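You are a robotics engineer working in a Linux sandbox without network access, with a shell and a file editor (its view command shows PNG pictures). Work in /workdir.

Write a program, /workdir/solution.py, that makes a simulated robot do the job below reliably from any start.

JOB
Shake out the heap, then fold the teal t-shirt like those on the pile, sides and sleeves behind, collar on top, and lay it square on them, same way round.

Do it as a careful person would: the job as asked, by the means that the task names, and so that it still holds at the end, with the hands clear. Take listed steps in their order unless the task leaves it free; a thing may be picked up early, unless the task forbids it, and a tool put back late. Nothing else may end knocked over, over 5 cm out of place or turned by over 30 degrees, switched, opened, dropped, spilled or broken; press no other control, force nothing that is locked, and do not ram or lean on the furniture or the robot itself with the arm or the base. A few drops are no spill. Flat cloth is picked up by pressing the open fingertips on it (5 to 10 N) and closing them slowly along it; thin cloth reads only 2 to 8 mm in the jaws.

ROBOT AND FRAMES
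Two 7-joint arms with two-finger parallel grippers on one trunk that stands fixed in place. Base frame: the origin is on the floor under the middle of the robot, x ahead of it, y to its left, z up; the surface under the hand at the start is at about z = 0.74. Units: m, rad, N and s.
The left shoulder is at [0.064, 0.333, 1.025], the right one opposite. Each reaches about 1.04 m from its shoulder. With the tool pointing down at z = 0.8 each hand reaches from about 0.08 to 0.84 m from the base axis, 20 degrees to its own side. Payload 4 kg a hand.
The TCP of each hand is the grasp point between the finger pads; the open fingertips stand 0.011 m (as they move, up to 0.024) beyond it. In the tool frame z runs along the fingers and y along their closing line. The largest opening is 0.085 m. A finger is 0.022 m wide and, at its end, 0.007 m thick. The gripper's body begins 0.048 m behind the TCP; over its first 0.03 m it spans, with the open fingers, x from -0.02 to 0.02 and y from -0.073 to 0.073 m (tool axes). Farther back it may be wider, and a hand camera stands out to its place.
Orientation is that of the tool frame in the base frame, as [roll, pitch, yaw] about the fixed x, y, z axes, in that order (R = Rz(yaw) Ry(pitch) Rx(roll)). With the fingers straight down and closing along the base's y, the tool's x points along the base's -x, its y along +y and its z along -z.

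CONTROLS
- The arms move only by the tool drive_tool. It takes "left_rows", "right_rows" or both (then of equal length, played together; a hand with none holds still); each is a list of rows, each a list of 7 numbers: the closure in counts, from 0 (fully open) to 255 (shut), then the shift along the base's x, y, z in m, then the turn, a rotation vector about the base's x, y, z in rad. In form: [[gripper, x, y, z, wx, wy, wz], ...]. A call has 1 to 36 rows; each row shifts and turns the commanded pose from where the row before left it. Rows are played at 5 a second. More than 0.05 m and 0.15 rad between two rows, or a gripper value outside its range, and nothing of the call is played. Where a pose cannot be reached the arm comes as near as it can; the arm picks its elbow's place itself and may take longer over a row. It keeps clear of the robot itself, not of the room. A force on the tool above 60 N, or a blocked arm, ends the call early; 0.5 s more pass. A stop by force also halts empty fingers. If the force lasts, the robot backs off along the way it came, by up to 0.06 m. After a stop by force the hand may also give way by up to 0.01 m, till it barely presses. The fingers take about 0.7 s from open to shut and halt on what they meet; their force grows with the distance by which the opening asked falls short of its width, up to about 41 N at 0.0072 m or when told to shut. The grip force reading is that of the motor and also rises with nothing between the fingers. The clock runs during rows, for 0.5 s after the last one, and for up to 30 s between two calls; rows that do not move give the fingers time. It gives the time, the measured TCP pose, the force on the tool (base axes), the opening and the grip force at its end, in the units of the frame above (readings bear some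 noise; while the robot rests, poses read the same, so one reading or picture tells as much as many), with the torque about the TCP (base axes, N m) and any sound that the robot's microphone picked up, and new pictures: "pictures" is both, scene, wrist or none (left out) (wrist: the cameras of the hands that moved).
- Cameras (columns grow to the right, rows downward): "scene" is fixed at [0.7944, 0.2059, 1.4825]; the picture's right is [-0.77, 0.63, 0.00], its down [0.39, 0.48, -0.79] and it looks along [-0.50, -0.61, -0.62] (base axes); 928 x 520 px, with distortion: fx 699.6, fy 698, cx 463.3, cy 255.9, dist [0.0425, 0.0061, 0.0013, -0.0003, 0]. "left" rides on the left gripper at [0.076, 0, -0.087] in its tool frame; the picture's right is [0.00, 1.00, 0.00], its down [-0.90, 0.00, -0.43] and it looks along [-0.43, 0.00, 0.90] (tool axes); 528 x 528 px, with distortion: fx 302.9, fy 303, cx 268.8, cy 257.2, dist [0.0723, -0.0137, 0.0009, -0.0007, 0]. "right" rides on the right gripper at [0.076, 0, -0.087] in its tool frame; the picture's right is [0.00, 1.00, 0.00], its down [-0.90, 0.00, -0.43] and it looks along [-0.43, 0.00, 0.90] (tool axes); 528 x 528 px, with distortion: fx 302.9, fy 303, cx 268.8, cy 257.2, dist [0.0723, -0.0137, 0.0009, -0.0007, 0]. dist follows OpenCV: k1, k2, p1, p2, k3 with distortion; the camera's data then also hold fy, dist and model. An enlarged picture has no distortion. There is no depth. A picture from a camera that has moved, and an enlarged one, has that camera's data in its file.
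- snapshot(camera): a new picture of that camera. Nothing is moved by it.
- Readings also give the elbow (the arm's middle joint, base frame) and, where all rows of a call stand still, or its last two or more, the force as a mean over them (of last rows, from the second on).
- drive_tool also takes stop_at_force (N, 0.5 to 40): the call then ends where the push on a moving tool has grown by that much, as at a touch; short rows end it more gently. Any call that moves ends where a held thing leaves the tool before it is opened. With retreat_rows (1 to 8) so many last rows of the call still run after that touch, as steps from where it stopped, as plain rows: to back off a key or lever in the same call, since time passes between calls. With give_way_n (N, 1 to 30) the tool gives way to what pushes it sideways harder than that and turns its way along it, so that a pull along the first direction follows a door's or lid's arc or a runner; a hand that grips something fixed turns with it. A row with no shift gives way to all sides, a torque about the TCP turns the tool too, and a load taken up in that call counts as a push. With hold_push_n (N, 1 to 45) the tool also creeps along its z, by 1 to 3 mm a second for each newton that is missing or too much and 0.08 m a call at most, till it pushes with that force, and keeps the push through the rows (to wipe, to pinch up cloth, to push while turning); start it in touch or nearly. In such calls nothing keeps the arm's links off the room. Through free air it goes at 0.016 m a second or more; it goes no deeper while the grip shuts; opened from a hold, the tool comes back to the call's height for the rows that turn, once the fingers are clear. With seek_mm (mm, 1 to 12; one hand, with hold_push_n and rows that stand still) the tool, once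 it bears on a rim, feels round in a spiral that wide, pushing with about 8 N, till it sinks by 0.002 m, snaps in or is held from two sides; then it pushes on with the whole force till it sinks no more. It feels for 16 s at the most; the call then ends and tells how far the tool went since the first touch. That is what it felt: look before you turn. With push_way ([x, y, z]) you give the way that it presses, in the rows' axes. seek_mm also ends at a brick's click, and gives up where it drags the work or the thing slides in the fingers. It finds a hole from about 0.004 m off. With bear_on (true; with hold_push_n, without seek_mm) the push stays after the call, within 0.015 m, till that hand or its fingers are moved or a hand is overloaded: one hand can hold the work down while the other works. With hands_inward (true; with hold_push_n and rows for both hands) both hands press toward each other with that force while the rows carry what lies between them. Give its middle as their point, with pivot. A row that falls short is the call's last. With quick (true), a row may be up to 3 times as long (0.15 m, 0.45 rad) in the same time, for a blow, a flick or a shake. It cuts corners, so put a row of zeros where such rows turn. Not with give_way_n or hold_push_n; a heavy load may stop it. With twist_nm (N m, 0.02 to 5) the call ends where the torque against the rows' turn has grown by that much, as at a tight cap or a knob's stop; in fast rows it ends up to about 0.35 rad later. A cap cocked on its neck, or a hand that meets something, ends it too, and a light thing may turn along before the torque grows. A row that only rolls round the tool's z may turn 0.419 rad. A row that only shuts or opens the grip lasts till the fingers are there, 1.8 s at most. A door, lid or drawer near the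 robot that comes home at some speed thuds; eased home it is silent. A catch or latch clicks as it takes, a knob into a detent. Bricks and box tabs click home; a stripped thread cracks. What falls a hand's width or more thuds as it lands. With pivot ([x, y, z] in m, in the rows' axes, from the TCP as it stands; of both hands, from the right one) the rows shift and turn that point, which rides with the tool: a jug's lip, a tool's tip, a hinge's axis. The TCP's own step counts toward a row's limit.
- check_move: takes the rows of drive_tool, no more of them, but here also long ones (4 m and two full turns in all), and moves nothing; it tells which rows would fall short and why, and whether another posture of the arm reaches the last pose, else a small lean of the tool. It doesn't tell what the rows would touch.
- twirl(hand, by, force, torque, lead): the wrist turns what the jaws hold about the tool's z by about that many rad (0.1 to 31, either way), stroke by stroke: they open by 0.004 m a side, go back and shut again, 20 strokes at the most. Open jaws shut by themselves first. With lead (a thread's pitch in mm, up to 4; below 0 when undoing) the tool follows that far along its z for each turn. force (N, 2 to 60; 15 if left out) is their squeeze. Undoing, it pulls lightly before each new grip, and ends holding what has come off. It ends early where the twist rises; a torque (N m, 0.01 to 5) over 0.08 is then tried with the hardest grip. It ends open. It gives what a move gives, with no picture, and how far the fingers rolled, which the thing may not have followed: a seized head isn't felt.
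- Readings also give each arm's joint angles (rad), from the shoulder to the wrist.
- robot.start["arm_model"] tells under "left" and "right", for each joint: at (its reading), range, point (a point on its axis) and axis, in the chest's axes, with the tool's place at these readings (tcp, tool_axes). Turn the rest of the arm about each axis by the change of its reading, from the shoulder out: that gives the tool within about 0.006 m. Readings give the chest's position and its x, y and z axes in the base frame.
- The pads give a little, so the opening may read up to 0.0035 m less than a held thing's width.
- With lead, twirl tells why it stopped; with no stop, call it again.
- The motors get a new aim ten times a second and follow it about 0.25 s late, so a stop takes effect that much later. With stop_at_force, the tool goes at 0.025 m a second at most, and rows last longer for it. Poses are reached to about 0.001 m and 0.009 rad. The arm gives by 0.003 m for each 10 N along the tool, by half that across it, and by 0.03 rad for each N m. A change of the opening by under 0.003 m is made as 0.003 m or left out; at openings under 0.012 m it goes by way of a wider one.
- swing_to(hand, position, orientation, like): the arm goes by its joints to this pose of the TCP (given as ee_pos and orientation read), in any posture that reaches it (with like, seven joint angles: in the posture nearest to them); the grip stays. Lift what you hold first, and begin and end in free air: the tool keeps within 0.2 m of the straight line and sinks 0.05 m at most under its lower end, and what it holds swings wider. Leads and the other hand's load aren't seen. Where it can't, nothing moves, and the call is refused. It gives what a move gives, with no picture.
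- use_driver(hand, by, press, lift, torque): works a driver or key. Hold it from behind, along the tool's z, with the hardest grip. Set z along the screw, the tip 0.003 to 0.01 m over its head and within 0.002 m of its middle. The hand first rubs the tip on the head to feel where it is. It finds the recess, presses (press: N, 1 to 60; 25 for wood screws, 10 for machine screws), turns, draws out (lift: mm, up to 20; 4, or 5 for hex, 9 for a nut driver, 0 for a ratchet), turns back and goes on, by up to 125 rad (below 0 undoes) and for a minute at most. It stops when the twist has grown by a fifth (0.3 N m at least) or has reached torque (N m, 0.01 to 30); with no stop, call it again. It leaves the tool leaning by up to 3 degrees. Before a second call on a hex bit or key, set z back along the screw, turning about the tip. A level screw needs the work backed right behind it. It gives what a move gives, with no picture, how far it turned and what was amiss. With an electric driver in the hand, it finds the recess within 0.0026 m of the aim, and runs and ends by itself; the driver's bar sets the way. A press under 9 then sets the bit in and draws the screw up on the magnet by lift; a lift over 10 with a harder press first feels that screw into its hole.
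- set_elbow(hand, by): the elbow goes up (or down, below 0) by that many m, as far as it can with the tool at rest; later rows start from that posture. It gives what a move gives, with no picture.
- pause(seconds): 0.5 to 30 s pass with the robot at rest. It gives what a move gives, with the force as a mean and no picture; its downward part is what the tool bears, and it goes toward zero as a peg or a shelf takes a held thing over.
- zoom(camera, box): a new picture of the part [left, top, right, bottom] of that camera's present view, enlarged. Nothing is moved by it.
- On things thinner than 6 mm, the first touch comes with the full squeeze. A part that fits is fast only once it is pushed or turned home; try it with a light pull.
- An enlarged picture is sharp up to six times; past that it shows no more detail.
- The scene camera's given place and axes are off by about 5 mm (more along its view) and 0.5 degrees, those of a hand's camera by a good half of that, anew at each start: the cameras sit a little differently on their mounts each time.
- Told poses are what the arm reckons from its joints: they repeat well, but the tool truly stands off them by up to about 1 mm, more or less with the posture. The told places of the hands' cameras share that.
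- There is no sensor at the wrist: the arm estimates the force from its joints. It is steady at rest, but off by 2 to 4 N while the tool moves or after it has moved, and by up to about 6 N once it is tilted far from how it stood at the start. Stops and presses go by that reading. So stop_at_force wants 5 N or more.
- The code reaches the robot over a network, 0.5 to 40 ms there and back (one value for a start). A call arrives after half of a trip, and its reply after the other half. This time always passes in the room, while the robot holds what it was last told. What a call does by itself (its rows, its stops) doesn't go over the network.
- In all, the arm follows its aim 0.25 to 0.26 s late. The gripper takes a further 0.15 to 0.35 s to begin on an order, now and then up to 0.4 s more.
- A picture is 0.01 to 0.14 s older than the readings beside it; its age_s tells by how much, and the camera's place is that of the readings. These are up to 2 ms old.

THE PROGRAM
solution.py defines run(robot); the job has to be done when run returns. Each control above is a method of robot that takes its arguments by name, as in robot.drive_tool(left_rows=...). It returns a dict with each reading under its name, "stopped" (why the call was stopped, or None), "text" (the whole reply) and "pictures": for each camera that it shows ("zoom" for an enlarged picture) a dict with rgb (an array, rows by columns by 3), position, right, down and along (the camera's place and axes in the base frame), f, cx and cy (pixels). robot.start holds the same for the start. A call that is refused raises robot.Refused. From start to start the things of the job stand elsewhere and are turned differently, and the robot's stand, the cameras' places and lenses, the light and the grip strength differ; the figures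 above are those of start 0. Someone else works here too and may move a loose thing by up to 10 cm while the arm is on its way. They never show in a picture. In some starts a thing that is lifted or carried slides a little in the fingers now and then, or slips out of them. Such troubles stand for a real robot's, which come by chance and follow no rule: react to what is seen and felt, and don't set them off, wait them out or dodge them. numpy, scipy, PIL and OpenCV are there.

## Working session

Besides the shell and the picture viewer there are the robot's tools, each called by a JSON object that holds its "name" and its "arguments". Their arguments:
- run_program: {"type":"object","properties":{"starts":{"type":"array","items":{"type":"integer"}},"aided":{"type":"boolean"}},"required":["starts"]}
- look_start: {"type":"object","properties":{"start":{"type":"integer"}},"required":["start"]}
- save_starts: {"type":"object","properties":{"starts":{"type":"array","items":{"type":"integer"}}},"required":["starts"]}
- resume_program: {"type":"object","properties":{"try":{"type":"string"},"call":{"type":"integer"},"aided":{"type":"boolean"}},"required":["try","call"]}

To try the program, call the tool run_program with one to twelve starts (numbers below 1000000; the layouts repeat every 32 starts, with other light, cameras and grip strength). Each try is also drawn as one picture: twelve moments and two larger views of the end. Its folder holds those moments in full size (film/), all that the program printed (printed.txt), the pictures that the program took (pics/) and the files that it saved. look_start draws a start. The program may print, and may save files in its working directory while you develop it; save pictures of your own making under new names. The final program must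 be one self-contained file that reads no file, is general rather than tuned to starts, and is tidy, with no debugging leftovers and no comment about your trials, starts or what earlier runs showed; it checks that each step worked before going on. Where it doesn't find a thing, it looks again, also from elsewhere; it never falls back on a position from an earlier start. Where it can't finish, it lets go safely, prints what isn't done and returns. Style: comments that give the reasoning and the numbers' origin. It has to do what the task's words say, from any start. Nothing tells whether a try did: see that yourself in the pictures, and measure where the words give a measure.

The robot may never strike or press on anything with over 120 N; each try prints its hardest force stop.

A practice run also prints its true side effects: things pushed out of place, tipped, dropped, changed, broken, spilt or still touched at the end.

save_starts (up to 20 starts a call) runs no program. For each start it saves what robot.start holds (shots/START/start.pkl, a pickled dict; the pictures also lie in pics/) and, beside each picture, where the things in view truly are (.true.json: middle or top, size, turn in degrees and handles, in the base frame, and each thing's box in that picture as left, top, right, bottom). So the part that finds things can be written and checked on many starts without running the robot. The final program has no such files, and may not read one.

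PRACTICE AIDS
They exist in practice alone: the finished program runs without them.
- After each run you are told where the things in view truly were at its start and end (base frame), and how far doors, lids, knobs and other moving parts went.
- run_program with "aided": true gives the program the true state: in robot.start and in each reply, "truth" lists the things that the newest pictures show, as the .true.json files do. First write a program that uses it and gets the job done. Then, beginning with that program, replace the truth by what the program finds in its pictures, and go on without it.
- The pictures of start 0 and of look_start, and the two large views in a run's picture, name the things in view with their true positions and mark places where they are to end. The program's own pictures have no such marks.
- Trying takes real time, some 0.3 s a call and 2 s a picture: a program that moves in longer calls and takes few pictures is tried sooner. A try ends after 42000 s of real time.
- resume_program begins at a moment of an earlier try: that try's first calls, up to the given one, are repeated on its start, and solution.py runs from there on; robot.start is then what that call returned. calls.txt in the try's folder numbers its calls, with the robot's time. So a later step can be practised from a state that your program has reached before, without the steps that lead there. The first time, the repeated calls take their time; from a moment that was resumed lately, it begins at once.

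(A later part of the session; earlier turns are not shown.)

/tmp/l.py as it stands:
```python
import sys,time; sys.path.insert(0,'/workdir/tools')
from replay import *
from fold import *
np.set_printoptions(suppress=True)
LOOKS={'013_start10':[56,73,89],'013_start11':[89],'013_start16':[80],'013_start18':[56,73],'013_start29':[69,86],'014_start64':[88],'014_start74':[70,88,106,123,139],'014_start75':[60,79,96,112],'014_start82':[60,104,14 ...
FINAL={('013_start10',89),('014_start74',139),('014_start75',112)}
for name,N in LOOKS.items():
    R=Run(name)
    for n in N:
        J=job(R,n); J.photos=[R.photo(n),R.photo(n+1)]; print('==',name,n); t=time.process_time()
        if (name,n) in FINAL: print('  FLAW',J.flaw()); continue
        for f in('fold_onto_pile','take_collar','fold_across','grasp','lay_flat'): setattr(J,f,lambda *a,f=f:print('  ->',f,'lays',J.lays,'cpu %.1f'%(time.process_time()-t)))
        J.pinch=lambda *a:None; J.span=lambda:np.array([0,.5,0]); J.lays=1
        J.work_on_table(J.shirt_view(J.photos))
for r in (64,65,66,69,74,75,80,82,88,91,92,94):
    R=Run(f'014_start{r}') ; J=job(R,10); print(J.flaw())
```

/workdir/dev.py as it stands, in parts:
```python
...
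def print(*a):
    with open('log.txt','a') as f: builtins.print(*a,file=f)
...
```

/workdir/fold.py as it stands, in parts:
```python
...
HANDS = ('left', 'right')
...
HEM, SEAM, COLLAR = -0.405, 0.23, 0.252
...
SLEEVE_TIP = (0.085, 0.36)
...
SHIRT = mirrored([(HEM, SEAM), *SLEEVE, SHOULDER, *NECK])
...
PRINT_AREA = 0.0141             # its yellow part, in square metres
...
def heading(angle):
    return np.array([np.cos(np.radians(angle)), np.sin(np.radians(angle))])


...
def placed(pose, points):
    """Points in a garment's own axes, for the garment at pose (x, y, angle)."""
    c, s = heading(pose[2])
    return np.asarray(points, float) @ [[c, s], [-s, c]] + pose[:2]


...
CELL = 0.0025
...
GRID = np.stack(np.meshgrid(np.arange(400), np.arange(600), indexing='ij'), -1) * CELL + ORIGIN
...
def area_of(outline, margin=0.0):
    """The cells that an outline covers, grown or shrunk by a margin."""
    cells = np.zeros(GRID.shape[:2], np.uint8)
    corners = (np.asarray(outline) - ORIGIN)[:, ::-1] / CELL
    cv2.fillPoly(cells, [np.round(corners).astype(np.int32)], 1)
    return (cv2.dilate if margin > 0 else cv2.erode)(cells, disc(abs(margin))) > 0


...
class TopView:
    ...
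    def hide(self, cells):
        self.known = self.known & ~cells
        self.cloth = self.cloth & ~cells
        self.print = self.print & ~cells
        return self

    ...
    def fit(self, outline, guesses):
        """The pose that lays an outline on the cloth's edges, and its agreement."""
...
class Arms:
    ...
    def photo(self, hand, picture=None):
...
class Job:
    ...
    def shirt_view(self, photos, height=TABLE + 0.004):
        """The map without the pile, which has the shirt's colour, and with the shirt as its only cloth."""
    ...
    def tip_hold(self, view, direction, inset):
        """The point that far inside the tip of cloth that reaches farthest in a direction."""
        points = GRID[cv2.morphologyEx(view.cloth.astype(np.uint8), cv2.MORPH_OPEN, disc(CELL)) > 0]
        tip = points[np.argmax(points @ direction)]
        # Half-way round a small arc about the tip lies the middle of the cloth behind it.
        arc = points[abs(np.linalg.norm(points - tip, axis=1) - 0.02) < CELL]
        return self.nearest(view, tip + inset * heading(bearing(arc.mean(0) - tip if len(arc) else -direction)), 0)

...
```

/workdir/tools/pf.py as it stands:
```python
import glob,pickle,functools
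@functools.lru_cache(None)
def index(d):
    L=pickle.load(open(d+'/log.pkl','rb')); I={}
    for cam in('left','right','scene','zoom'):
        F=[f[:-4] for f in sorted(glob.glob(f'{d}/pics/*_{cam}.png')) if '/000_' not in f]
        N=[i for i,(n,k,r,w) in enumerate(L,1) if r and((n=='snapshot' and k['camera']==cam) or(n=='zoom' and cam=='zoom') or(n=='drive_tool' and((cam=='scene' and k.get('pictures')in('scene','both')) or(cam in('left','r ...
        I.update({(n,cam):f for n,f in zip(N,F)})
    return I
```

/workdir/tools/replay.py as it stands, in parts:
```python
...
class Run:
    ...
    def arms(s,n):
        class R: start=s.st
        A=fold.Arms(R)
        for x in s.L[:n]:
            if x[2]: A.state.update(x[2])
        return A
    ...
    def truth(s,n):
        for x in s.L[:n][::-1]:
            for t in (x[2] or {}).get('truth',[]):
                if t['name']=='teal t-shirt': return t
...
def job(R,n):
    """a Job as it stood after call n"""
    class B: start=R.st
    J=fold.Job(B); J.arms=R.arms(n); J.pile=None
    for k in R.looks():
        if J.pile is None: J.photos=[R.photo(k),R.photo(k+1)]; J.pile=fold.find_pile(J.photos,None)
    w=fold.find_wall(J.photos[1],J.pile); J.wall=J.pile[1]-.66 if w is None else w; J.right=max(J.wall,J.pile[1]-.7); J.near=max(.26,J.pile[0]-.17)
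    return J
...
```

```bash
cd /workdir/tools/t; cat ts.py; echo ----; cat i2.py; echo ----; cat l.py; cd ..; timeout 100 python trails.py 017 | cut -c1-230 | head -60
```

```text
import sys,time; sys.path.insert(0,'/workdir/tools')
from replay import *
from fold import *
import fold
np.set_printoptions(suppress=True)
out=[]; fold.print=lambda *a:out.append(' '.join(map(str,a))); N=('H0','H1','S0','S1','N')
for name in sys.argv[1:]:
    R=Run(name); J=None
    for n,x in enumerate(R.L,1):
        if x[0]=='snapshot' and x[2] and 'photo<take_sleeve' in x[3]:
            J=J or job(R,n); A=J.arms=R.arms(n-4); out.clear(); ph=R.photo(n)
            A.at={h:np.r_[A.tip(h),0,0] for h in HANDS}; A.holding=set(HANDS); A.photo=lambda h:ph
            A.move=lambda *a:None; A.still=lambda *a:None
            T=R.truth(n); P=np.array(T['own_corners']+[T['neck']])
            def near(xy): D=np.linalg.norm(P[:,:2]-xy[:2],axis=1); return f'{N[D.argmin()]}~{D.min():.3f}'
            held=' '.join(near(A.at[h]) for h in HANDS)
            J.take_tip=lambda h,d,w:out.append('takes '+near(J.tip_hold(J.shirt_view([ph],TABLE+.006),d,TIP_INSET)))
            r=J.take_sleeve(); print(name[:3],R.n,n,held,'|',' | '.join(o for o in out if not o.startswith('sleeve')),r)
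----
import sys; sys.path.insert(0,'/workdir/tools')
from replay import *
from fold import *
ims=[]
for name in sys.argv[2:]:
    R=Run(name)
    for n,x in enumerate(R.L,1):
        if x[0]=='snapshot' and x[2] and 'photo<take_sleeve' in x[3]:
            p=picture(R.d,n,'right'); im=p['rgb'][...,::-1][:430].copy(); im=np.clip(im*1.3,0,255).astype(np.uint8)
            T=R.truth(n)
            for q,nm in zip(T['own_corners']+[T['neck']],['H0','H1','S0','S1','N']):
                u,v=project(p,np.array([q])); c=(int(u[0]),int(v[0])); cv2.circle(im,c,3,(0,0,255),-1); cv2.putText(im,nm,c,0,.5,(0,255,255),1)
            im=cv2.resize(im,None,fx=.72,fy=.72,interpolation=cv2.INTER_AREA)
            cv2.putText(im,f'{R.n}:{n}',(3,14),0,.5,(0,0,255),1); ims.append(im)
sheet(ims,int(sys.argv[1]))
----
import sys,time; sys.path.insert(0,'/workdir/tools')
from replay import *
from fold import *
import fold
np.set_printoptions(suppress=True)
out=[]; fold.print=lambda *a:out.append(' '.join(map(str,a)))
for name in sys.argv[1:]:
    R=Run(name); J=None; onp=False
    for n in R.looks()[2:]:
        if n+1>len(R.L) or not R.L[n][2]: continue
        J=J or job(R,n); J.photos=[R.photo(n),R.photo(n+1)]; out.clear()
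        prev=[x[3] for x in R.L[:n] if 'release' in x[3] or 'take_photos' in x[3]]
        prev=[p for p in prev if 'take_photos' not in p][-1:] 
        if prev and 'fold_onto_pile' in prev[0]: r=J.flaw()
        else:
            for f in('fold_onto_pile','take_collar','fold_across','grasp'): setattr(J,f,lambda *a,f=f:out.append('-> '+f))
            J.pile=find_pile(J.photos,J.pile)
            try: J.work_on_table(J.shirt_view(J.photos)); r=''
            except Setback as e: r=e
        print(name[:3],R.n,n,' | '.join(o.split(': ')[-1] for o in out if not o.startswith('collar')),r)
== 17_start132
 #26 r holds N~0.098 w6.6 drops H0:0.46 H1:0.58 S0:0.41 S1:0.18 N:0.09 | trail< l takes H1~0.026 H0~0.189 w3.5 behind 0.395 
 #37 l holds H1~0.181 w2.3 drops H0:0.28 H1:0.16 S0:0.63 S1:0.68 N:0.68 | trail< r takes S1~0.073 N~0.110 w3.1 behind 0.413 
 #58  | take_s r takes S0~0.153 N~0.201 w3.9 behind 0.551 
 #69 r holds S0~0.133 w3.5 drops H0:0.76 H1:0.61 S0:0.12 S1:0.57 N:0.20 | trail< l takes H0~0.022 H1~0.121 w5.9 behind 0.352 
 #91  | take_s r takes S1~0.131 N~0.241 w4.7 behind 0.507 
 #102 r holds S1~0.117 w4.3 drops H0:0.60 H1:0.77 S0:0.58 S1:0.10 N:0.23 | trail< l takes H1~0.041 S0~0.174 w3.5 behind 0.359 
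 #123  | take_s r takes S0~0.161 N~0.200 w5.5 behind 0.498 
 #134 r holds S0~0.136 w3.1 drops H0:0.77 H1:0.60 S0:0.11 S1:0.56 N:0.20 | trail< l takes H0~0.069 S1~0.156 w6.2 behind 0.318 
 #155  | take_s r takes N~0.076 S0~0.186 w3.5 behind 0.524 
 #166 r holds N~0.067 w3.1 drops H0:0.70 H1:0.76 S0:0.45 S1:0.29 N:0.07 | trail< l takes H1~0.004 H0~0.098 w3.5 behind 0.349 
 #187  | take_s r takes S1~0.006 N~0.237 w5.1 behind 0.691 
 #198 r holds S1~0.008 w3.9 drops H0:0.57 H1:0.78 S0:0.70 S1:-0.00 N:0.35 | trail< l takes H1~0.022 S0~0.176 w5.9 behind 0.407 
 #217  | take_s r takes S0~0.010 H0~0.113 w3.5 behind 0.395 
 #239  | grasp< r takes S1~0.012 H0~0.303 w3.5 behind 0.525 
== 17_start133
 #26 r holds N~0.103 w6.8 drops H0:0.45 H1:0.57 S0:0.41 S1:0.18 N:0.10 | trail< l takes H1~0.013 H0~0.144 w6.1 behind 0.375 
 #37 l holds H1~0.015 w4.8 drops H0:0.40 H1:0.01 S0:0.40 S1:0.69 N:0.56 | trail< r takes S1~0.012 N~0.294 w3.7 behind 0.319 
 #48 r holds S1~0.012 w3.1 drops H0:0.56 H1:0.79 S0:0.71 S1:0.01 N:0.37 | trail< l takes H1~0.011 S0~0.170 w1.7 behind 0.446 
 #61 r holds S1~0.014 w2.7 drops H0:0.57 H1:0.80 S0:0.72 S1:0.01 N:0.38 | trail< l takes H1~0.007 S0~0.201 w3.1 behind 0.447 
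 #79  | take_s r takes S0~0.015 H0~0.151 w3.7 behind 0.511 
 #132 r holds N~0.092 w2.4 drops H0:0.67 H1:0.74 S0:0.45 S1:0.26 N:0.08 | trail< l takes H1~0.010 H0~0.119 w4.1 behind 0.463 
 #143 l holds H1~0.008 w2.7 drops H0:0.47 H1:0.01 S0:0.56 S1:0.80 N:0.71 | trail< r takes S1~0.099 N~0.155 w4.8 behind 0.452 
 #164  | take_s r takes N~0.073 S1~0.164 w3.7 behind 0.606 
 #175 r holds N~0.077 w2.7 drops H0:0.76 H1:0.70 S0:0.27 S1:0.46 N:0.07 | trail< l takes H0~0.022 H1~0.098 w4.4 behind 0.378 
 #196  | take_s r takes S0~0.011 N~0.263 w4.8 behind 0.687 
 #207 r holds S0~0.010 w4.4 drops H0:0.79 H1:0.55 S0:-0.00 S1:0.71 N:0.38 | trail< l takes S1~0.004 H0~0.075 w4.4 behind 0.355 
 #228  | take_s r takes H1~0.021 H0~0.388 w3.1 behind 0.596 
 #239 r holds H1~0.020 w3.1 drops H0:0.38 H1:0.02 S0:0.55 S1:0.74 N:0.67 | trail< l takes N~0.128 S1~0.145 w5.4 behind 0.377 
== 17_start134
 #26 r holds N~0.081 w6.4 drops H0:0.46 H1:0.58 S0:0.41 S1:0.18 N:0.07 | trail< l takes H1~0.008 H0~0.084 w2.9 behind 0.388 
 #37 l holds H1~0.021 w2.9 drops H0:0.41 H1:0.02 S0:0.53 S1:0.73 N:0.70 | trail< r takes S1~0.014 N~0.158 w3.2 behind 0.411 
 #55  | take_s r takes S0~0.011 N~0.378 w3.8 behind 0.540 
 #132 r holds N~0.086 w3.2 drops H0:0.66 H1:0.72 S0:0.43 S1:0.26 N:0.07 | trail< l takes H1~0.005 H0~0.126 w5.1 behind 0.453 
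 #144 l holds H1~0.020 w2.6 drops H0:0.43 H1:0.02 S0:0.53 S1:0.75 N:0.69 | trail< r takes N~0.014 S1~0.200 w2.9 behind 0.344 
 #156 r holds N~0.014 w2.9 drops H0:0.66 H1:0.68 S0:0.33 S1:0.30 N:-0.00 | trail< l takes H1~0.074 H0~0.094 w3.8 behind 0.358 
 #177  | take_s r takes S1~0.014 S0~0.152 w4.5 behind 0.619 
 #190 r holds S1~0.014 w3.8 drops H0:0.56 H1:0.78 S0:0.70 S1:-0.01 N:0.36 | trail< l takes H1~0.023 S0~0.190 w4.5 behind 0.435 
 #208  | take_s r takes S0~0.011 H0~0.103 w3.8 behind 0.488 
== 17_start136
 #27 r holds N~0.091 w6.4 drops H0:0.45 H1:0.55 S0:0.41 S1:0.18 N:0.08 | trail< l takes H1~0.028 H0~0.127 w4.4 behind 0.363 
 #39 l holds H1~0.019 w4.0 drops H0:0.36 H1:0.02 S0:0.53 S1:0.71 N:0.65 | trail< r takes N~0.065 S1~0.144 w3.2 behind 0.309 
 #52 r holds N~0.056 w3.2 drops H0:0.66 H1:0.71 S0:0.42 S1:0.27 N:0.05 | trail< l takes H1~0.000 H0~0.056 w3.6 behind 0.318 
 #73  | take_s r takes S1~0.015 S0~0.248 w4.4 behind 0.680 
 #86 r holds S1~0.014 w4.4 drops H0:0.54 H1:0.78 S0:0.72 S1:0.01 N:0.39 | trail< l takes H1~0.042 S0~0.087 w4.0 behind 0.410 
 #107  | take_s r takes N~0.070 H0~0.134 w3.2 behind 0.436 
 #119 r holds N~0.077 w2.9 drops H0:0.77 H1:0.72 S0:0.30 S1:0.46 N:0.08 | trail< l takes H1~0.042 H0~0.072 w4.0 behind 0.362 
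 #140  | take_s r takes S1~0.006 S0~0.140 w4.4 behind 0.542 
 #152 r holds S1~0.011 w4.0 drops H0:0.57 H1:0.79 S0:0.72 S1:0.01 N:0.39 | trail< l takes H1~0.009 S0~0.201 w4.4 behind 0.448 
 #170  | take_s r takes S0~0.008 H0~0.140 w3.6 behind 0.528 
== 17_start140
 #26 r holds N~0.093 w7.4 drops H0:0.44 H1:0.56 S0:0.41 S1:0.17 N:0.08 | trail< l takes H1~0.025 H0~0.080 w3.1 behind 0.344 
 #37 l holds H1~0.134 w2.7 drops H0:0.18 H1:0.13 S0:0.59 S1:0.61 N:0.73 | trail< r takes N~0.010 S0~0.091 w4.7 behind 0.325 
 #50 r holds N~0.010 w3.9 drops H0:0.67 H1:0.60 S0:0.25 S1:0.36 N:0.01 | trail< l takes H1~0.080 H0~0.082 w3.1 behind 0.286 
 #71  | take_s r takes S1~0.004 S0~0.138 w3.9 behind 0.531 
 #84 r holds S1~0.005 w3.5 drops H0:0.56 H1:0.79 S0:0.71 S1:0.00 N:0.38 | trail< l takes S0~0.039 H1~0.102 w3.9 behind 0.385 
 #105  | take_s r takes H0~0.004 N~0.373 w2.7 behind 0.562 
 #117 r holds H0~0.005 w2.7 drops H0:0.00 H1:0.45 S0:0.79 S1:0.57 N:0.72 | trail< l takes S0~0.019 N~0.144 w3.1 behind 0.443 
 #138  | take_s r takes S1~0.013 H1~0.104 w3.5 behind 0.538 
 #151 r holds S1~0.014 w3.1 drops H0:0.56 H1:0.79 S0:0.71 S1:-0.00 N:0.36 | trail< l takes H1~0.096 S0~0.199 w4.3 behind 0.381 
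```

```bash
cd /workdir/tools/t; timeout 500 python ts.py $(cd /workdir/runs; ls -d 017_*) | cut -c1-150; timeout 200 python i2.py 7 $(cd /workdir/runs; ls -d 017_* | head -7)
```

```text
017 132 49 H1~0.185 S1~0.050 | side 0, print 0.00 | takes S0~0.155 False
017 132 81 H0~0.058 S0~0.133 | side 0, print 0.00 | takes S1~0.140 False
017 132 114 H1~0.048 S1~0.105 | side 0, print 0.00 | takes S0~0.171 False
017 132 146 H0~0.080 S0~0.131 | side 0, print 0.00 | takes N~0.080 False
017 132 178 H1~0.001 N~0.036 | side 0, print 0.00 | takes S1~0.005 False
017 132 210 H1~0.078 S1~0.017 | side 1, print 0.00 | takes S0~0.022 True
017 133 73 H1~0.011 S1~0.018 | side 1, print 0.00 | takes S0~0.030 True
017 133 155 H1~0.007 S1~0.101 | side 0, print 0.00 | takes N~0.077 False
017 133 187 H0~0.011 N~0.021 | side 0, print 0.00 | takes S0~0.013 False
017 133 219 S1~0.003 S0~0.026 | side 0, print 0.00 | takes H1~0.040 False
017 134 49 H1~0.023 S1~0.004 | side 1, print 0.00 | takes S0~0.015 True
017 134 168 H1~0.085 N~0.010 | side 0, print 0.08 | takes S1~0.013 False
017 134 202 H1~0.020 S1~0.025 | side 1, print 0.00 | takes S0~0.018 True
017 136 64 H1~0.001 N~0.052 | side 0, print 0.04 | takes S1~0.027 False
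017 136 98 H1~0.102 S1~0.008 | side 0, print 0.00 | takes N~0.074 False
017 136 131 H1~0.129 N~0.020 | side 0, print 0.00 | takes S1~0.020 False
017 136 164 H1~0.008 S1~0.015 | side 1, print 0.00 | takes S0~0.019 True
017 140 62 H1~0.140 N~0.025 | side 0, print 0.00 | takes S1~0.015 False
017 140 96 S0~0.043 S1~0.025 | side 0, print 0.00 | takes H0~0.019 False
017 140 129 S0~0.017 H0~0.022 | side -1, print 0.00 | takes S1~0.022 False
017 140 163 H1~0.136 S1~0.011 | side 0, print 0.00 | takes N~0.070 False
017 140 196 H1~0.005 N~0.059 | side 0, print 0.00 | takes S1~0.029 False
017 140 229 H1~0.029 S1~0.019 | side 1, print 0.00 | takes S0~0.032 True
017 141 84 S1~0.015 S0~0.016 | side 0, print 0.00 | takes H1~0.009 False
017 141 117 S1~0.102 H1~0.024 | side 0, print 0.00 | takes H0~0.010 False
017 141 150 S0~0.009 H0~0.035 | side -1, print 0.00 | takes S1~0.019 False
017 141 182 H1~0.038 S1~0.016 | side 1, print 0.00 | takes S0~0.021 True
017 141 234 S0~0.057 S1~0.029 | side 0, print 0.00 | takes H0~0.009 False
017 142 74 H1~0.006 S1~0.011 | side 1, print 0.00 | takes S0~0.024 True
017 142 127 H1~0.071 S1~0.023 | side 0, print 0.00 | takes N~0.071 False
017 142 160 H0~0.017 N~0.030 | side 0, print 0.00 | takes S1~0.013 False
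017 142 193 S0~0.097 S1~0.030 | side 0, print 0.00 | takes H0~0.012 False
017 142 227 S0~0.045 H0~0.031 | side -1, print 0.00 | takes S1~0.021 False
017 143 50 H1~0.056 S1~0.132 | side 0, print 0.00 | takes S0~0.072 False
017 143 83 H0~0.064 S0~0.042 | side 1, print 0.00 | takes S1~0.022 True
017 143 138 H1~0.065 S1~0.015 | side 1, print 0.00 | takes S0~0.025 True
017 143 192 H1~0.020 S1~0.009 | side 1, print 0.00 | takes S0~0.025 True
017 145 68 H1~0.002 S1~0.022 | side 1, print 0.00 | takes S0~0.028 True
017 145 151 H1~0.014 N~0.047 | side 0, print 0.00 | takes S1~0.022 False
017 145 183 H1~0.094 S1~0.023 | side 0, print 0.00 | takes N~0.078 False
017 145 229 H1~0.013 S1~0.030 | side 1, print 0.00 | takes S0~0.031 True
017 147 49 H1~0.015 S1~0.025 | side 0, print 0.00 | takes N~0.078 False
017 147 81 H1~0.001 N~0.008 | side 0, print 0.00 | takes S1~0.020 False
017 147 114 H1~0.006 S1~0.026 | side 1, print 0.00 | takes S0~0.028 True
017 147 244 H1~0.163 N~0.066 | side 0, print 0.32 | takes S1~0.024 False
017 149 76 H1~0.117 N~0.095 | side 0, print 0.00 | takes S1~0.019 False
017 149 110 S0~0.022 S1~0.035 | side 0, print 0.00 | takes H0~0.009 False
017 149 143 S0~0.103 H0~0.029 | side 0, print 0.00 | takes S1~0.018 False
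017 149 176 H1~0.061 S1~0.021 | side 1, print 0.00 | takes S0~0.022 True
017 150 64 H1~0.015 S1~0.009 | side 1, print 0.00 | takes S0~0.022 True
017 150 181 H1~0.001 N~0.048 | side 0, print 0.00 | takes S1~0.026 False
017 150 233 H1~0.015 S1~0.024 | side 1, print 0.00 | takes S0~0.022 True
```

View /workdir/v/a.png

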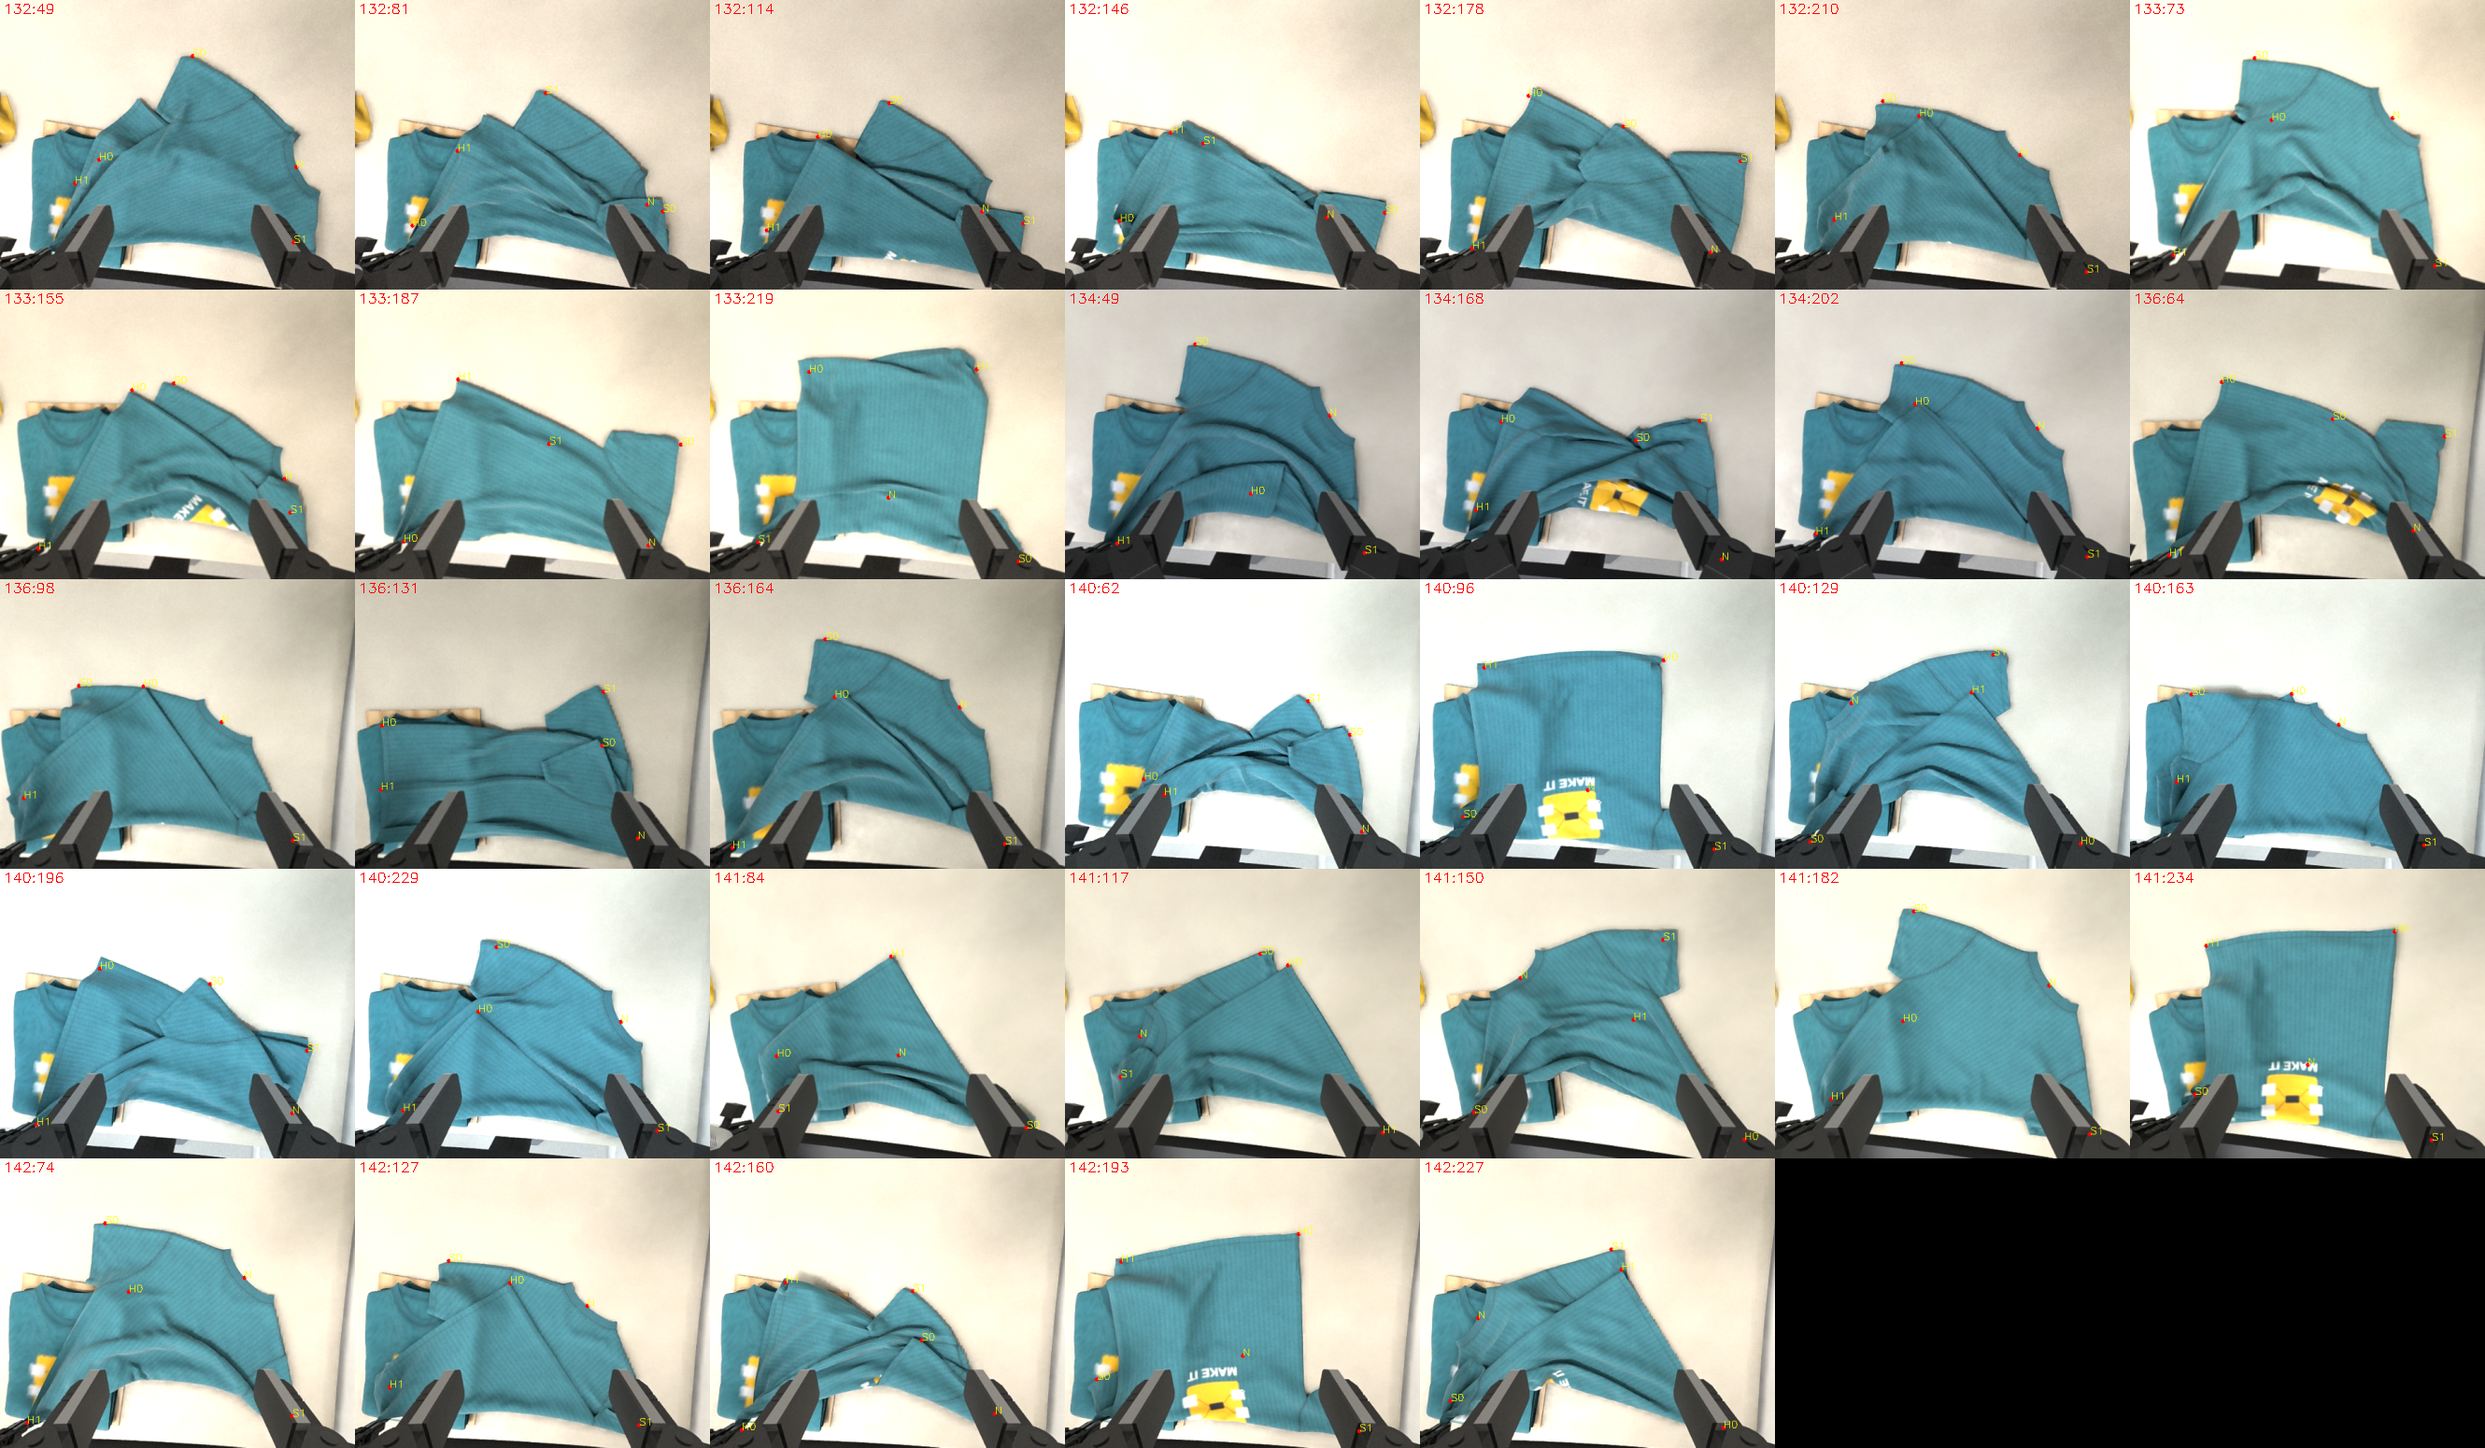

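```bash
cd /workdir/tools/t; cat > tf.py <<'E'
import sys,time; sys.path.insert(0,'/workdir/tools')
from replay import *
from fold import *
import fold
from multiprocessing import Pool
N=('H0','H1','S0','S1','N')
def one(name):
    R=Run(name); J=None; res=[]
    for n,x in enumerate(R.L,1):
        if x[0]=='snapshot' and x[2] and 'photo<take_sleeve' in x[3]:
            J=J or job(R,n); A=J.arms=R.arms(n-4); ph=R.photo(n)
            ends={h:A.tip(h)[:2] for h in HANDS}
            T=R.truth(n); P=np.array(T['own_corners']+[T['neck']])
            def near(xy): D=np.linalg.norm(P[:,:2]-xy[:2],axis=1); return f'{N[D.argmin()]}~{D.min():.2f}'
            view=J.shirt_view([ph]); pr=view.print.sum()*CELL**2/PRINT_AREA; view.hide(GRID[...,0]<ends['right'][0]+.15); s=f"{name[:3]} {R.n:3d} {n:3d} {near(ends['left']):8s} {near(ends['right']):8s}"
            for hand,side in zip(HANDS,(1,-1)):
                corner=ends[hand]+(0.05,0.07*side)
                guesses=[(*(corner+(dx,dy)-placed((0,0,-side*angle),(HEM,side*SEAM))),-side*angle) for angle in range(30,76,5) for dx in np.arange(-0.14,0.07,0.02) for dy in np.arange(-0.08,0.13,0.02)*side]
                pose,ag=view.fit(SHIRT,guesses)
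                tip=J.tip_hold(view,heading(pose[2]+90*side),0); off=np.linalg.norm(placed(pose,(SLEEVE_TIP[0],side*SLEEVE_TIP[1]))-tip)
                inside=area_of(placed(pose,SHIRT))&view.known; ov=(inside&view.cloth).sum()/(inside|view.cloth).sum()
                s+=f" | {pose[2]:4.0f} ag {ag:.2f} ov {ov:.2f} off {off:.2f} ah {pose[0]-corner[0]:5.2f} {near(tip):8s}"
            res.append(s+f' pr {pr:.2f}')
    return res
if __name__=='__main__':
    with Pool(2) as p:
        for r in p.map(one,sys.argv[1:],1):
            for l in r: print(l)
E
timeout 570 python tf.py $(cd /workdir/runs; ls -d 016_* 017_*) > /tmp/tf.txt; sort -k4,4.3 -k9,9nr /tmp/tf.txt | awk '{print}' | sort -k9,9nr
```

```text
017 140 229 H1~0.03  S1~0.02  |  -52 ag 0.74 ov 0.97 off 0.01 ah  0.09 S0~0.04  |   49 ag 0.17 ov 0.79 off 0.16 ah  0.12 N~0.08   pr 0.00
016 107 104 H0~0.01  S0~0.01  |  -48 ag 0.73 ov 0.97 off 0.01 ah  0.10 S1~0.03  |   54 ag 0.15 ov 0.79 off 0.15 ah  0.12 N~0.09   pr 0.29
017 132 210 H1~0.08  S1~0.02  |  -40 ag 0.73 ov 0.96 off 0.00 ah  0.03 S0~0.02  |   74 ag 0.24 ov 0.70 off 0.09 ah -0.05 H0~0.08  pr 0.00
017 134 202 H1~0.02  S1~0.03  |  -46 ag 0.71 ov 0.97 off 0.00 ah  0.09 S0~0.02  |   87 ag 0.14 ov 0.67 off 0.08 ah  0.10 S0~0.02  pr 0.00
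017 143  83 H0~0.06  S0~0.04  |  -56 ag 0.71 ov 0.97 off 0.00 ah  0.04 S1~0.03  |   61 ag 0.20 ov 0.82 off 0.08 ah  0.04 S1~0.17  pr 0.00
016 123 108 H0~0.01  S0~0.02  |  -49 ag 0.69 ov 0.97 off 0.00 ah  0.13 S1~0.02  |   46 ag 0.18 ov 0.81 off 0.11 ah  0.14 N~0.08   pr 0.44
016 127 106 H0~0.00  S0~0.02  |  -45 ag 0.69 ov 0.97 off 0.00 ah  0.13 S1~0.03  |   49 ag 0.16 ov 0.79 off 0.11 ah  0.14 N~0.08   pr 0.74
017 143 192 H1~0.02  S1~0.01  |  -45 ag 0.69 ov 0.96 off 0.01 ah  0.12 S0~0.03  |   56 ag 0.18 ov 0.74 off 0.07 ah  0.07 N~0.08   pr 0.00
017 136  98 H1~0.10  S1~0.01  |  -36 ag 0.68 ov 0.96 off 0.01 ah  0.05 S0~0.03  |   77 ag 0.20 ov 0.72 off 0.07 ah -0.02 N~0.08   pr 0.00
017 143 138 H1~0.06  S1~0.01  |  -46 ag 0.68 ov 0.97 off 0.01 ah  0.12 S0~0.03  |    6 ag 0.29 ov 0.67 off 0.20 ah  0.18 S1~0.18  pr 0.00
017 132 114 H1~0.05  S1~0.10  |  -64 ag 0.67 ov 0.97 off 0.00 ah -0.02 S0~0.02  |   92 ag 0.39 ov 0.72 off 0.01 ah -0.01 S0~0.02  pr 0.00
017 134  49 H1~0.02  S1~0.00  |  -49 ag 0.67 ov 0.96 off 0.00 ah  0.12 S0~0.02  |   49 ag 0.19 ov 0.76 off 0.06 ah  0.08 N~0.07   pr 0.00
017 136 164 H1~0.01  S1~0.01  |  -47 ag 0.67 ov 0.96 off 0.00 ah  0.13 S0~0.02  |   50 ag 0.16 ov 0.77 off 0.08 ah  0.10 N~0.07   pr 0.00
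017 142 127 H1~0.07  S1~0.02  |  -39 ag 0.67 ov 0.96 off 0.02 ah  0.05 S0~0.03  |   72 ag 0.26 ov 0.73 off 0.04 ah -0.04 N~0.07   pr 0.00
017 145 183 H1~0.09  S1~0.02  |  -35 ag 0.67 ov 0.95 off 0.01 ah  0.05 S0~0.03  |   63 ag 0.20 ov 0.75 off 0.09 ah  0.01 N~0.08   pr 0.00
016 103  44 H1~0.04  S1~0.03  |  -61 ag 0.66 ov 0.96 off 0.01 ah  0.10 S0~0.03  |   59 ag 0.17 ov 0.82 off 0.08 ah  0.10 S0~0.16  pr 0.00
016 116 102 H1~0.01  S1~0.02  |  -44 ag 0.66 ov 0.97 off 0.01 ah  0.09 S0~0.03  |   53 ag 0.19 ov 0.78 off 0.10 ah  0.08 N~0.08   pr 0.00
017 143  50 H1~0.06  S1~0.13  |  -67 ag 0.66 ov 0.96 off 0.00 ah  0.02 S0~0.03  |   87 ag 0.41 ov 0.73 off 0.01 ah  0.02 S0~0.02  pr 0.00
017 145  68 H1~0.00  S1~0.02  |  -48 ag 0.66 ov 0.96 off 0.00 ah  0.14 S0~0.03  |   45 ag 0.18 ov 0.79 off 0.10 ah  0.15 N~0.08   pr 0.00
017 149 176 H1~0.06  S1~0.02  |  -36 ag 0.66 ov 0.96 off 0.01 ah  0.09 S0~0.03  |   59 ag 0.17 ov 0.75 off 0.06 ah  0.04 N~0.08   pr 0.00
016  97  43 H1~0.01  S1~0.03  |  -41 ag 0.65 ov 0.96 off 0.01 ah  0.14 S0~0.03  |   13 ag 0.32 ov 0.67 off 0.24 ah  0.19 S1~0.17  pr 0.00
016  99  44 H1~0.01  S1~0.00  |  -44 ag 0.65 ov 0.96 off 0.01 ah  0.15 S0~0.03  |   51 ag 0.14 ov 0.80 off 0.10 ah  0.14 N~0.08   pr 0.00
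016 120  91 H0~0.08  S0~0.01  |  -38 ag 0.65 ov 0.95 off 0.03 ah  0.05 S1~0.02  |   88 ag 0.29 ov 0.72 off 0.08 ah -0.01 S1~0.13  pr 0.58
017 150  64 H1~0.01  S1~0.01  |  -46 ag 0.65 ov 0.96 off 0.00 ah  0.15 S0~0.03  |   53 ag 0.16 ov 0.75 off 0.08 ah  0.11 N~0.08   pr 0.00
017 150 233 H1~0.01  S1~0.02  |  -46 ag 0.65 ov 0.96 off 0.01 ah  0.11 S0~0.03  |   57 ag 0.20 ov 0.72 off 0.07 ah  0.05 N~0.08   pr 0.00
016 103 105 H0~0.01  S0~0.03  |  -45 ag 0.64 ov 0.96 off 0.00 ah  0.14 S1~0.03  |    1 ag 0.28 ov 0.72 off 0.18 ah  0.21 N~0.18   pr 0.46
017 133  73 H1~0.01  S1~0.02  |  -44 ag 0.64 ov 0.96 off 0.01 ah  0.13 S0~0.03  |   53 ag 0.17 ov 0.80 off 0.09 ah  0.12 N~0.08   pr 0.00
016 120 119 H1~0.01  S1~0.09  |  -60 ag 0.62 ov 0.94 off 0.00 ah  0.02 S0~0.03  |   80 ag 0.26 ov 0.78 off 0.03 ah  0.03 S0~0.02  pr 0.00
017 132  49 H1~0.18  S1~0.05  |  -66 ag 0.62 ov 0.93 off 0.01 ah  0.08 S0~0.03  |   50 ag 0.25 ov 0.85 off 0.11 ah  0.10 N~0.16   pr 0.00
017 142  74 H1~0.01  S1~0.01  |  -42 ag 0.62 ov 0.95 off 0.00 ah  0.13 S0~0.03  |   56 ag 0.14 ov 0.78 off 0.10 ah  0.12 N~0.08   pr 0.00
017 145 229 H1~0.01  S1~0.03  |  -45 ag 0.62 ov 0.96 off 0.00 ah  0.12 S0~0.04  |   41 ag 0.15 ov 0.76 off 0.22 ah  0.11 N~0.08   pr 0.00
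016  96  44 H1~0.07  S1~0.02  |  -45 ag 0.61 ov 0.96 off 0.00 ah  0.16 S0~0.03  |   48 ag 0.17 ov 0.80 off 0.09 ah  0.15 N~0.09   pr 0.00
016 107  43 H1~0.00  S1~0.02  |  -44 ag 0.61 ov 0.96 off 0.01 ah  0.13 S0~0.04  |   40 ag 0.17 ov 0.77 off 0.06 ah  0.14 N~0.08   pr 0.00
017 141 182 H1~0.04  S1~0.02  |  -47 ag 0.61 ov 0.96 off 0.01 ah  0.15 S0~0.03  |   45 ag 0.17 ov 0.81 off 0.11 ah  0.17 N~0.08   pr 0.00
016 120  47 H1~0.15  S1~0.02  |  -54 ag 0.60 ov 0.96 off 0.04 ah  0.17 S0~0.04  |   37 ag 0.25 ov 0.77 off 0.14 ah  0.24 N~0.08   pr 0.00
017 132  81 H0~0.06  S0~0.13  |  -66 ag 0.60 ov 0.95 off 0.15 ah  0.00 H1~0.11  |   91 ag 0.44 ov 0.75 off 0.01 ah  0.01 S1~0.02  pr 0.00
017 140 163 H1~0.14  S1~0.01  |  -46 ag 0.60 ov 0.95 off 0.11 ah -0.00 H0~0.04  |   77 ag 0.26 ov 0.81 off 0.03 ah -0.03 H0~0.00  pr 0.00
016 105  49 H1~0.00  S1~0.01  |  -44 ag 0.59 ov 0.96 off 0.01 ah  0.14 S0~0.02  |   61 ag 0.19 ov 0.79 off 0.09 ah  0.10 N~0.08   pr 0.00
017 147 114 H1~0.01  S1~0.03  |  -48 ag 0.57 ov 0.95 off 0.00 ah  0.10 S0~0.03  |   57 ag 0.26 ov 0.69 off 0.03 ah  0.01 N~0.08   pr 0.00
016  98 115 H1~0.01  S1~0.01  |  -53 ag 0.55 ov 0.95 off 0.00 ah  0.13 S0~0.03  |   45 ag 0.20 ov 0.81 off 0.08 ah  0.12 N~0.08   pr 0.00
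017 136 131 H1~0.13  N~0.02   |  -97 ag 0.55 ov 0.94 off 0.01 ah -0.01 S1~0.02  |   54 ag 0.36 ov 0.86 off 0.03 ah -0.02 S1~0.02  pr 0.00
016  98  54 H1~0.05  S1~0.03  |  -44 ag 0.53 ov 0.95 off 0.01 ah  0.16 S0~0.05  |   13 ag 0.34 ov 0.67 off 0.14 ah  0.21 N~0.08   pr 0.00
016 123  64 H1~0.16  S1~0.02  |  -56 ag 0.53 ov 0.95 off 0.03 ah  0.17 S0~0.03  |   46 ag 0.21 ov 0.81 off 0.07 ah  0.14 N~0.07   pr 0.00
017 133 155 H1~0.01  S1~0.10  |  -40 ag 0.50 ov 0.94 off 0.08 ah  0.06 H0~0.02  |   83 ag 0.25 ov 0.76 off 0.03 ah  0.02 S0~0.02  pr 0.16
017 140  62 H1~0.14  N~0.02   | -101 ag 0.50 ov 0.90 off 0.06 ah -0.01 S1~0.03  |   26 ag 0.31 ov 0.86 off 0.02 ah -0.01 S0~0.01  pr 0.00
017 142 160 H0~0.02  N~0.03   |  -89 ag 0.50 ov 0.87 off 0.02 ah -0.07 S1~0.02  |   78 ag 0.49 ov 0.88 off 0.01 ah -0.09 S1~0.02  pr 0.00
017 132 146 H0~0.08  S0~0.13  |  -64 ag 0.49 ov 0.82 off 0.05 ah -0.14 S1~0.04  |   97 ag 0.29 ov 0.68 off 0.04 ah -0.12 S1~0.04  pr 0.00
017 149 143 S0~0.10  H0~0.03  |  -76 ag 0.48 ov 0.93 off 0.04 ah  0.01 S1~0.01  |   60 ag 0.45 ov 0.90 off 0.03 ah  0.02 S1~0.02  pr 0.00
017 141  84 S1~0.01  S0~0.02  |  -84 ag 0.46 ov 0.93 off 0.02 ah -0.00 H1~0.01  |   66 ag 0.50 ov 0.91 off 0.00 ah  0.00 H1~0.00  pr 0.00
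017 142 227 S0~0.05  H0~0.03  |  -75 ag 0.46 ov 0.89 off 0.02 ah  0.01 S1~0.08  |   56 ag 0.55 ov 0.92 off 0.01 ah  0.04 S1~0.02  pr 0.00
017 147  49 H1~0.01  S1~0.03  |  -41 ag 0.46 ov 0.94 off 0.03 ah  0.14 S0~0.05  |   18 ag 0.35 ov 0.70 off 0.12 ah  0.18 N~0.08   pr 0.00
017 150 181 H1~0.00  N~0.05   |  -30 ag 0.45 ov 0.73 off 0.08 ah  0.06 H0~0.01  |  106 ag 0.34 ov 0.69 off 0.17 ah  0.00 H0~0.00  pr 0.66
017 145 151 H1~0.01  N~0.05   |  -50 ag 0.42 ov 0.73 off 0.07 ah  0.00 H0~0.01  |   85 ag 0.28 ov 0.58 off 0.25 ah -0.07 H0~0.01  pr 0.67
017 136  64 H1~0.00  N~0.05   |  -31 ag 0.41 ov 0.77 off 0.08 ah  0.07 H0~0.00  |   76 ag 0.12 ov 0.60 off 0.26 ah  0.02 S1~0.03  pr 0.51
017 141 117 S1~0.10  H1~0.02  |  -69 ag 0.40 ov 0.91 off 0.12 ah  0.04 S0~0.16  |   59 ag 0.40 ov 0.90 off 0.03 ah  0.04 S0~0.02  pr 0.00
017 147 244 H1~0.16  N~0.07   |  -53 ag 0.40 ov 0.64 off 0.06 ah  0.01 H0~0.17  |   80 ag 0.27 ov 0.50 off 0.17 ah -0.09 H0~0.17  pr 0.35
016 127  50 H0~0.18  N~0.01   |  -47 ag 0.39 ov 0.69 off 0.05 ah  0.01 H1~0.18  |   87 ag 0.21 ov 0.79 off 0.02 ah  0.01 H1~0.19  pr 0.00
017 133 187 H0~0.01  N~0.02   |  -46 ag 0.38 ov 0.71 off 0.07 ah  0.00 H1~0.10  |  100 ag 0.38 ov 0.80 off 0.05 ah -0.03 H1~0.10  pr 0.00
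016 106  83 S0~0.01  H0~0.03  |   -6 ag 0.37 ov 0.67 off 0.14 ah  0.16 N~0.04   |   38 ag 0.50 ov 0.93 off 0.05 ah  0.13 S1~0.04  pr 0.00
017 140 196 H1~0.01  N~0.06   |  -51 ag 0.37 ov 0.81 off 0.10 ah  0.00 H0~0.03  |   83 ag 0.37 ov 0.80 off 0.22 ah -0.01 H0~0.03  pr 0.00
016 106  55 H1~0.01  N~0.05   |  -45 ag 0.36 ov 0.79 off 0.04 ah  0.03 H0~0.01  |   82 ag 0.28 ov 0.65 off 0.24 ah -0.05 H0~0.01  pr 0.00
016 106 111 H1~0.23  S1~0.02  |  -53 ag 0.36 ov 0.89 off 0.06 ah -0.02 H0~0.14  |   67 ag 0.37 ov 0.88 off 0.03 ah -0.03 H0~0.01  pr 0.00
017 147  81 H1~0.00  N~0.01   |  -40 ag 0.36 ov 0.74 off 0.08 ah  0.05 H0~0.01  |   23 ag 0.25 ov 0.82 off 0.04 ah  0.07 S1~0.02  pr 0.00
017 132 178 H1~0.00  N~0.04   |  -44 ag 0.35 ov 0.73 off 0.04 ah  0.02 H0~0.02  |   94 ag 0.41 ov 0.76 off 0.15 ah -0.03 H0~0.02  pr 0.00
017 140  96 S0~0.04  S1~0.02  |   -2 ag 0.35 ov 0.79 off 0.14 ah  0.18 H1~0.02  |   26 ag 0.43 ov 0.88 off 0.02 ah  0.15 H0~0.01  pr 0.97
017 149  76 H1~0.12  N~0.10   |  -36 ag 0.35 ov 0.84 off 0.02 ah  0.03 H0~0.11  |   79 ag 0.35 ov 0.74 off 0.01 ah -0.05 S0~0.02  pr 0.00
017 141 234 S0~0.06  S1~0.03  |  -23 ag 0.34 ov 0.77 off 0.01 ah  0.17 H1~0.00  |   28 ag 0.37 ov 0.88 off 0.02 ah  0.17 H0~0.00  pr 0.97
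016 127  78 S1~0.13  H1~0.15  |  -60 ag 0.32 ov 0.86 off 0.09 ah  0.05 S0~0.10  |   60 ag 0.45 ov 0.74 off 0.00 ah -0.02 S0~0.20  pr 0.00
017 140 129 S0~0.02  H0~0.02  |  -58 ag 0.32 ov 0.73 off 0.06 ah  0.04 N~0.09   |   43 ag 0.72 ov 0.96 off 0.01 ah  0.11 S1~0.03  pr 0.00
017 141 150 S0~0.01  H0~0.04  |  -57 ag 0.32 ov 0.78 off 0.05 ah  0.08 N~0.08   |   37 ag 0.69 ov 0.96 off 0.00 ah  0.14 S1~0.03  pr 0.00
017 149 110 S0~0.02  S1~0.03  |  -21 ag 0.31 ov 0.75 off 0.01 ah  0.18 H1~0.01  |   30 ag 0.43 ov 0.90 off 0.01 ah  0.17 H0~0.00  pr 1.06
017 134 168 H1~0.08  N~0.01   |  -31 ag 0.30 ov 0.60 off 0.28 ah  0.04 H0~0.17  |   41 ag 0.39 ov 0.81 off 0.01 ah -0.03 S1~0.02  pr 0.68
017 142 193 S0~0.10  S1~0.03  |    2 ag 0.30 ov 0.73 off 0.13 ah  0.16 H1~0.01  |   34 ag 0.48 ov 0.89 off 0.01 ah  0.13 H0~0.00  pr 0.80
016 116  44 H1~0.03  N~0.01   |  -60 ag 0.29 ov 0.62 off 0.13 ah -0.09 H0~0.14  |   88 ag 0.28 ov 0.60 off 0.01 ah -0.09 S0~0.02  pr 0.00
017 133 219 S1~0.00  S0~0.03  |  -26 ag 0.27 ov 0.79 off 0.01 ah  0.18 H0~0.04  |   27 ag 0.41 ov 0.89 off 0.05 ah  0.17 H1~0.02  pr 0.00
016 116  74 H1~0.19  H1~0.70  |   24 ag 0.16 ov 0.32 off 0.17 ah  0.19 H1~0.15  |  108 ag 0.13 ov 0.16 off 0.09 ah  0.12 S1~0.03  pr 0.00
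```

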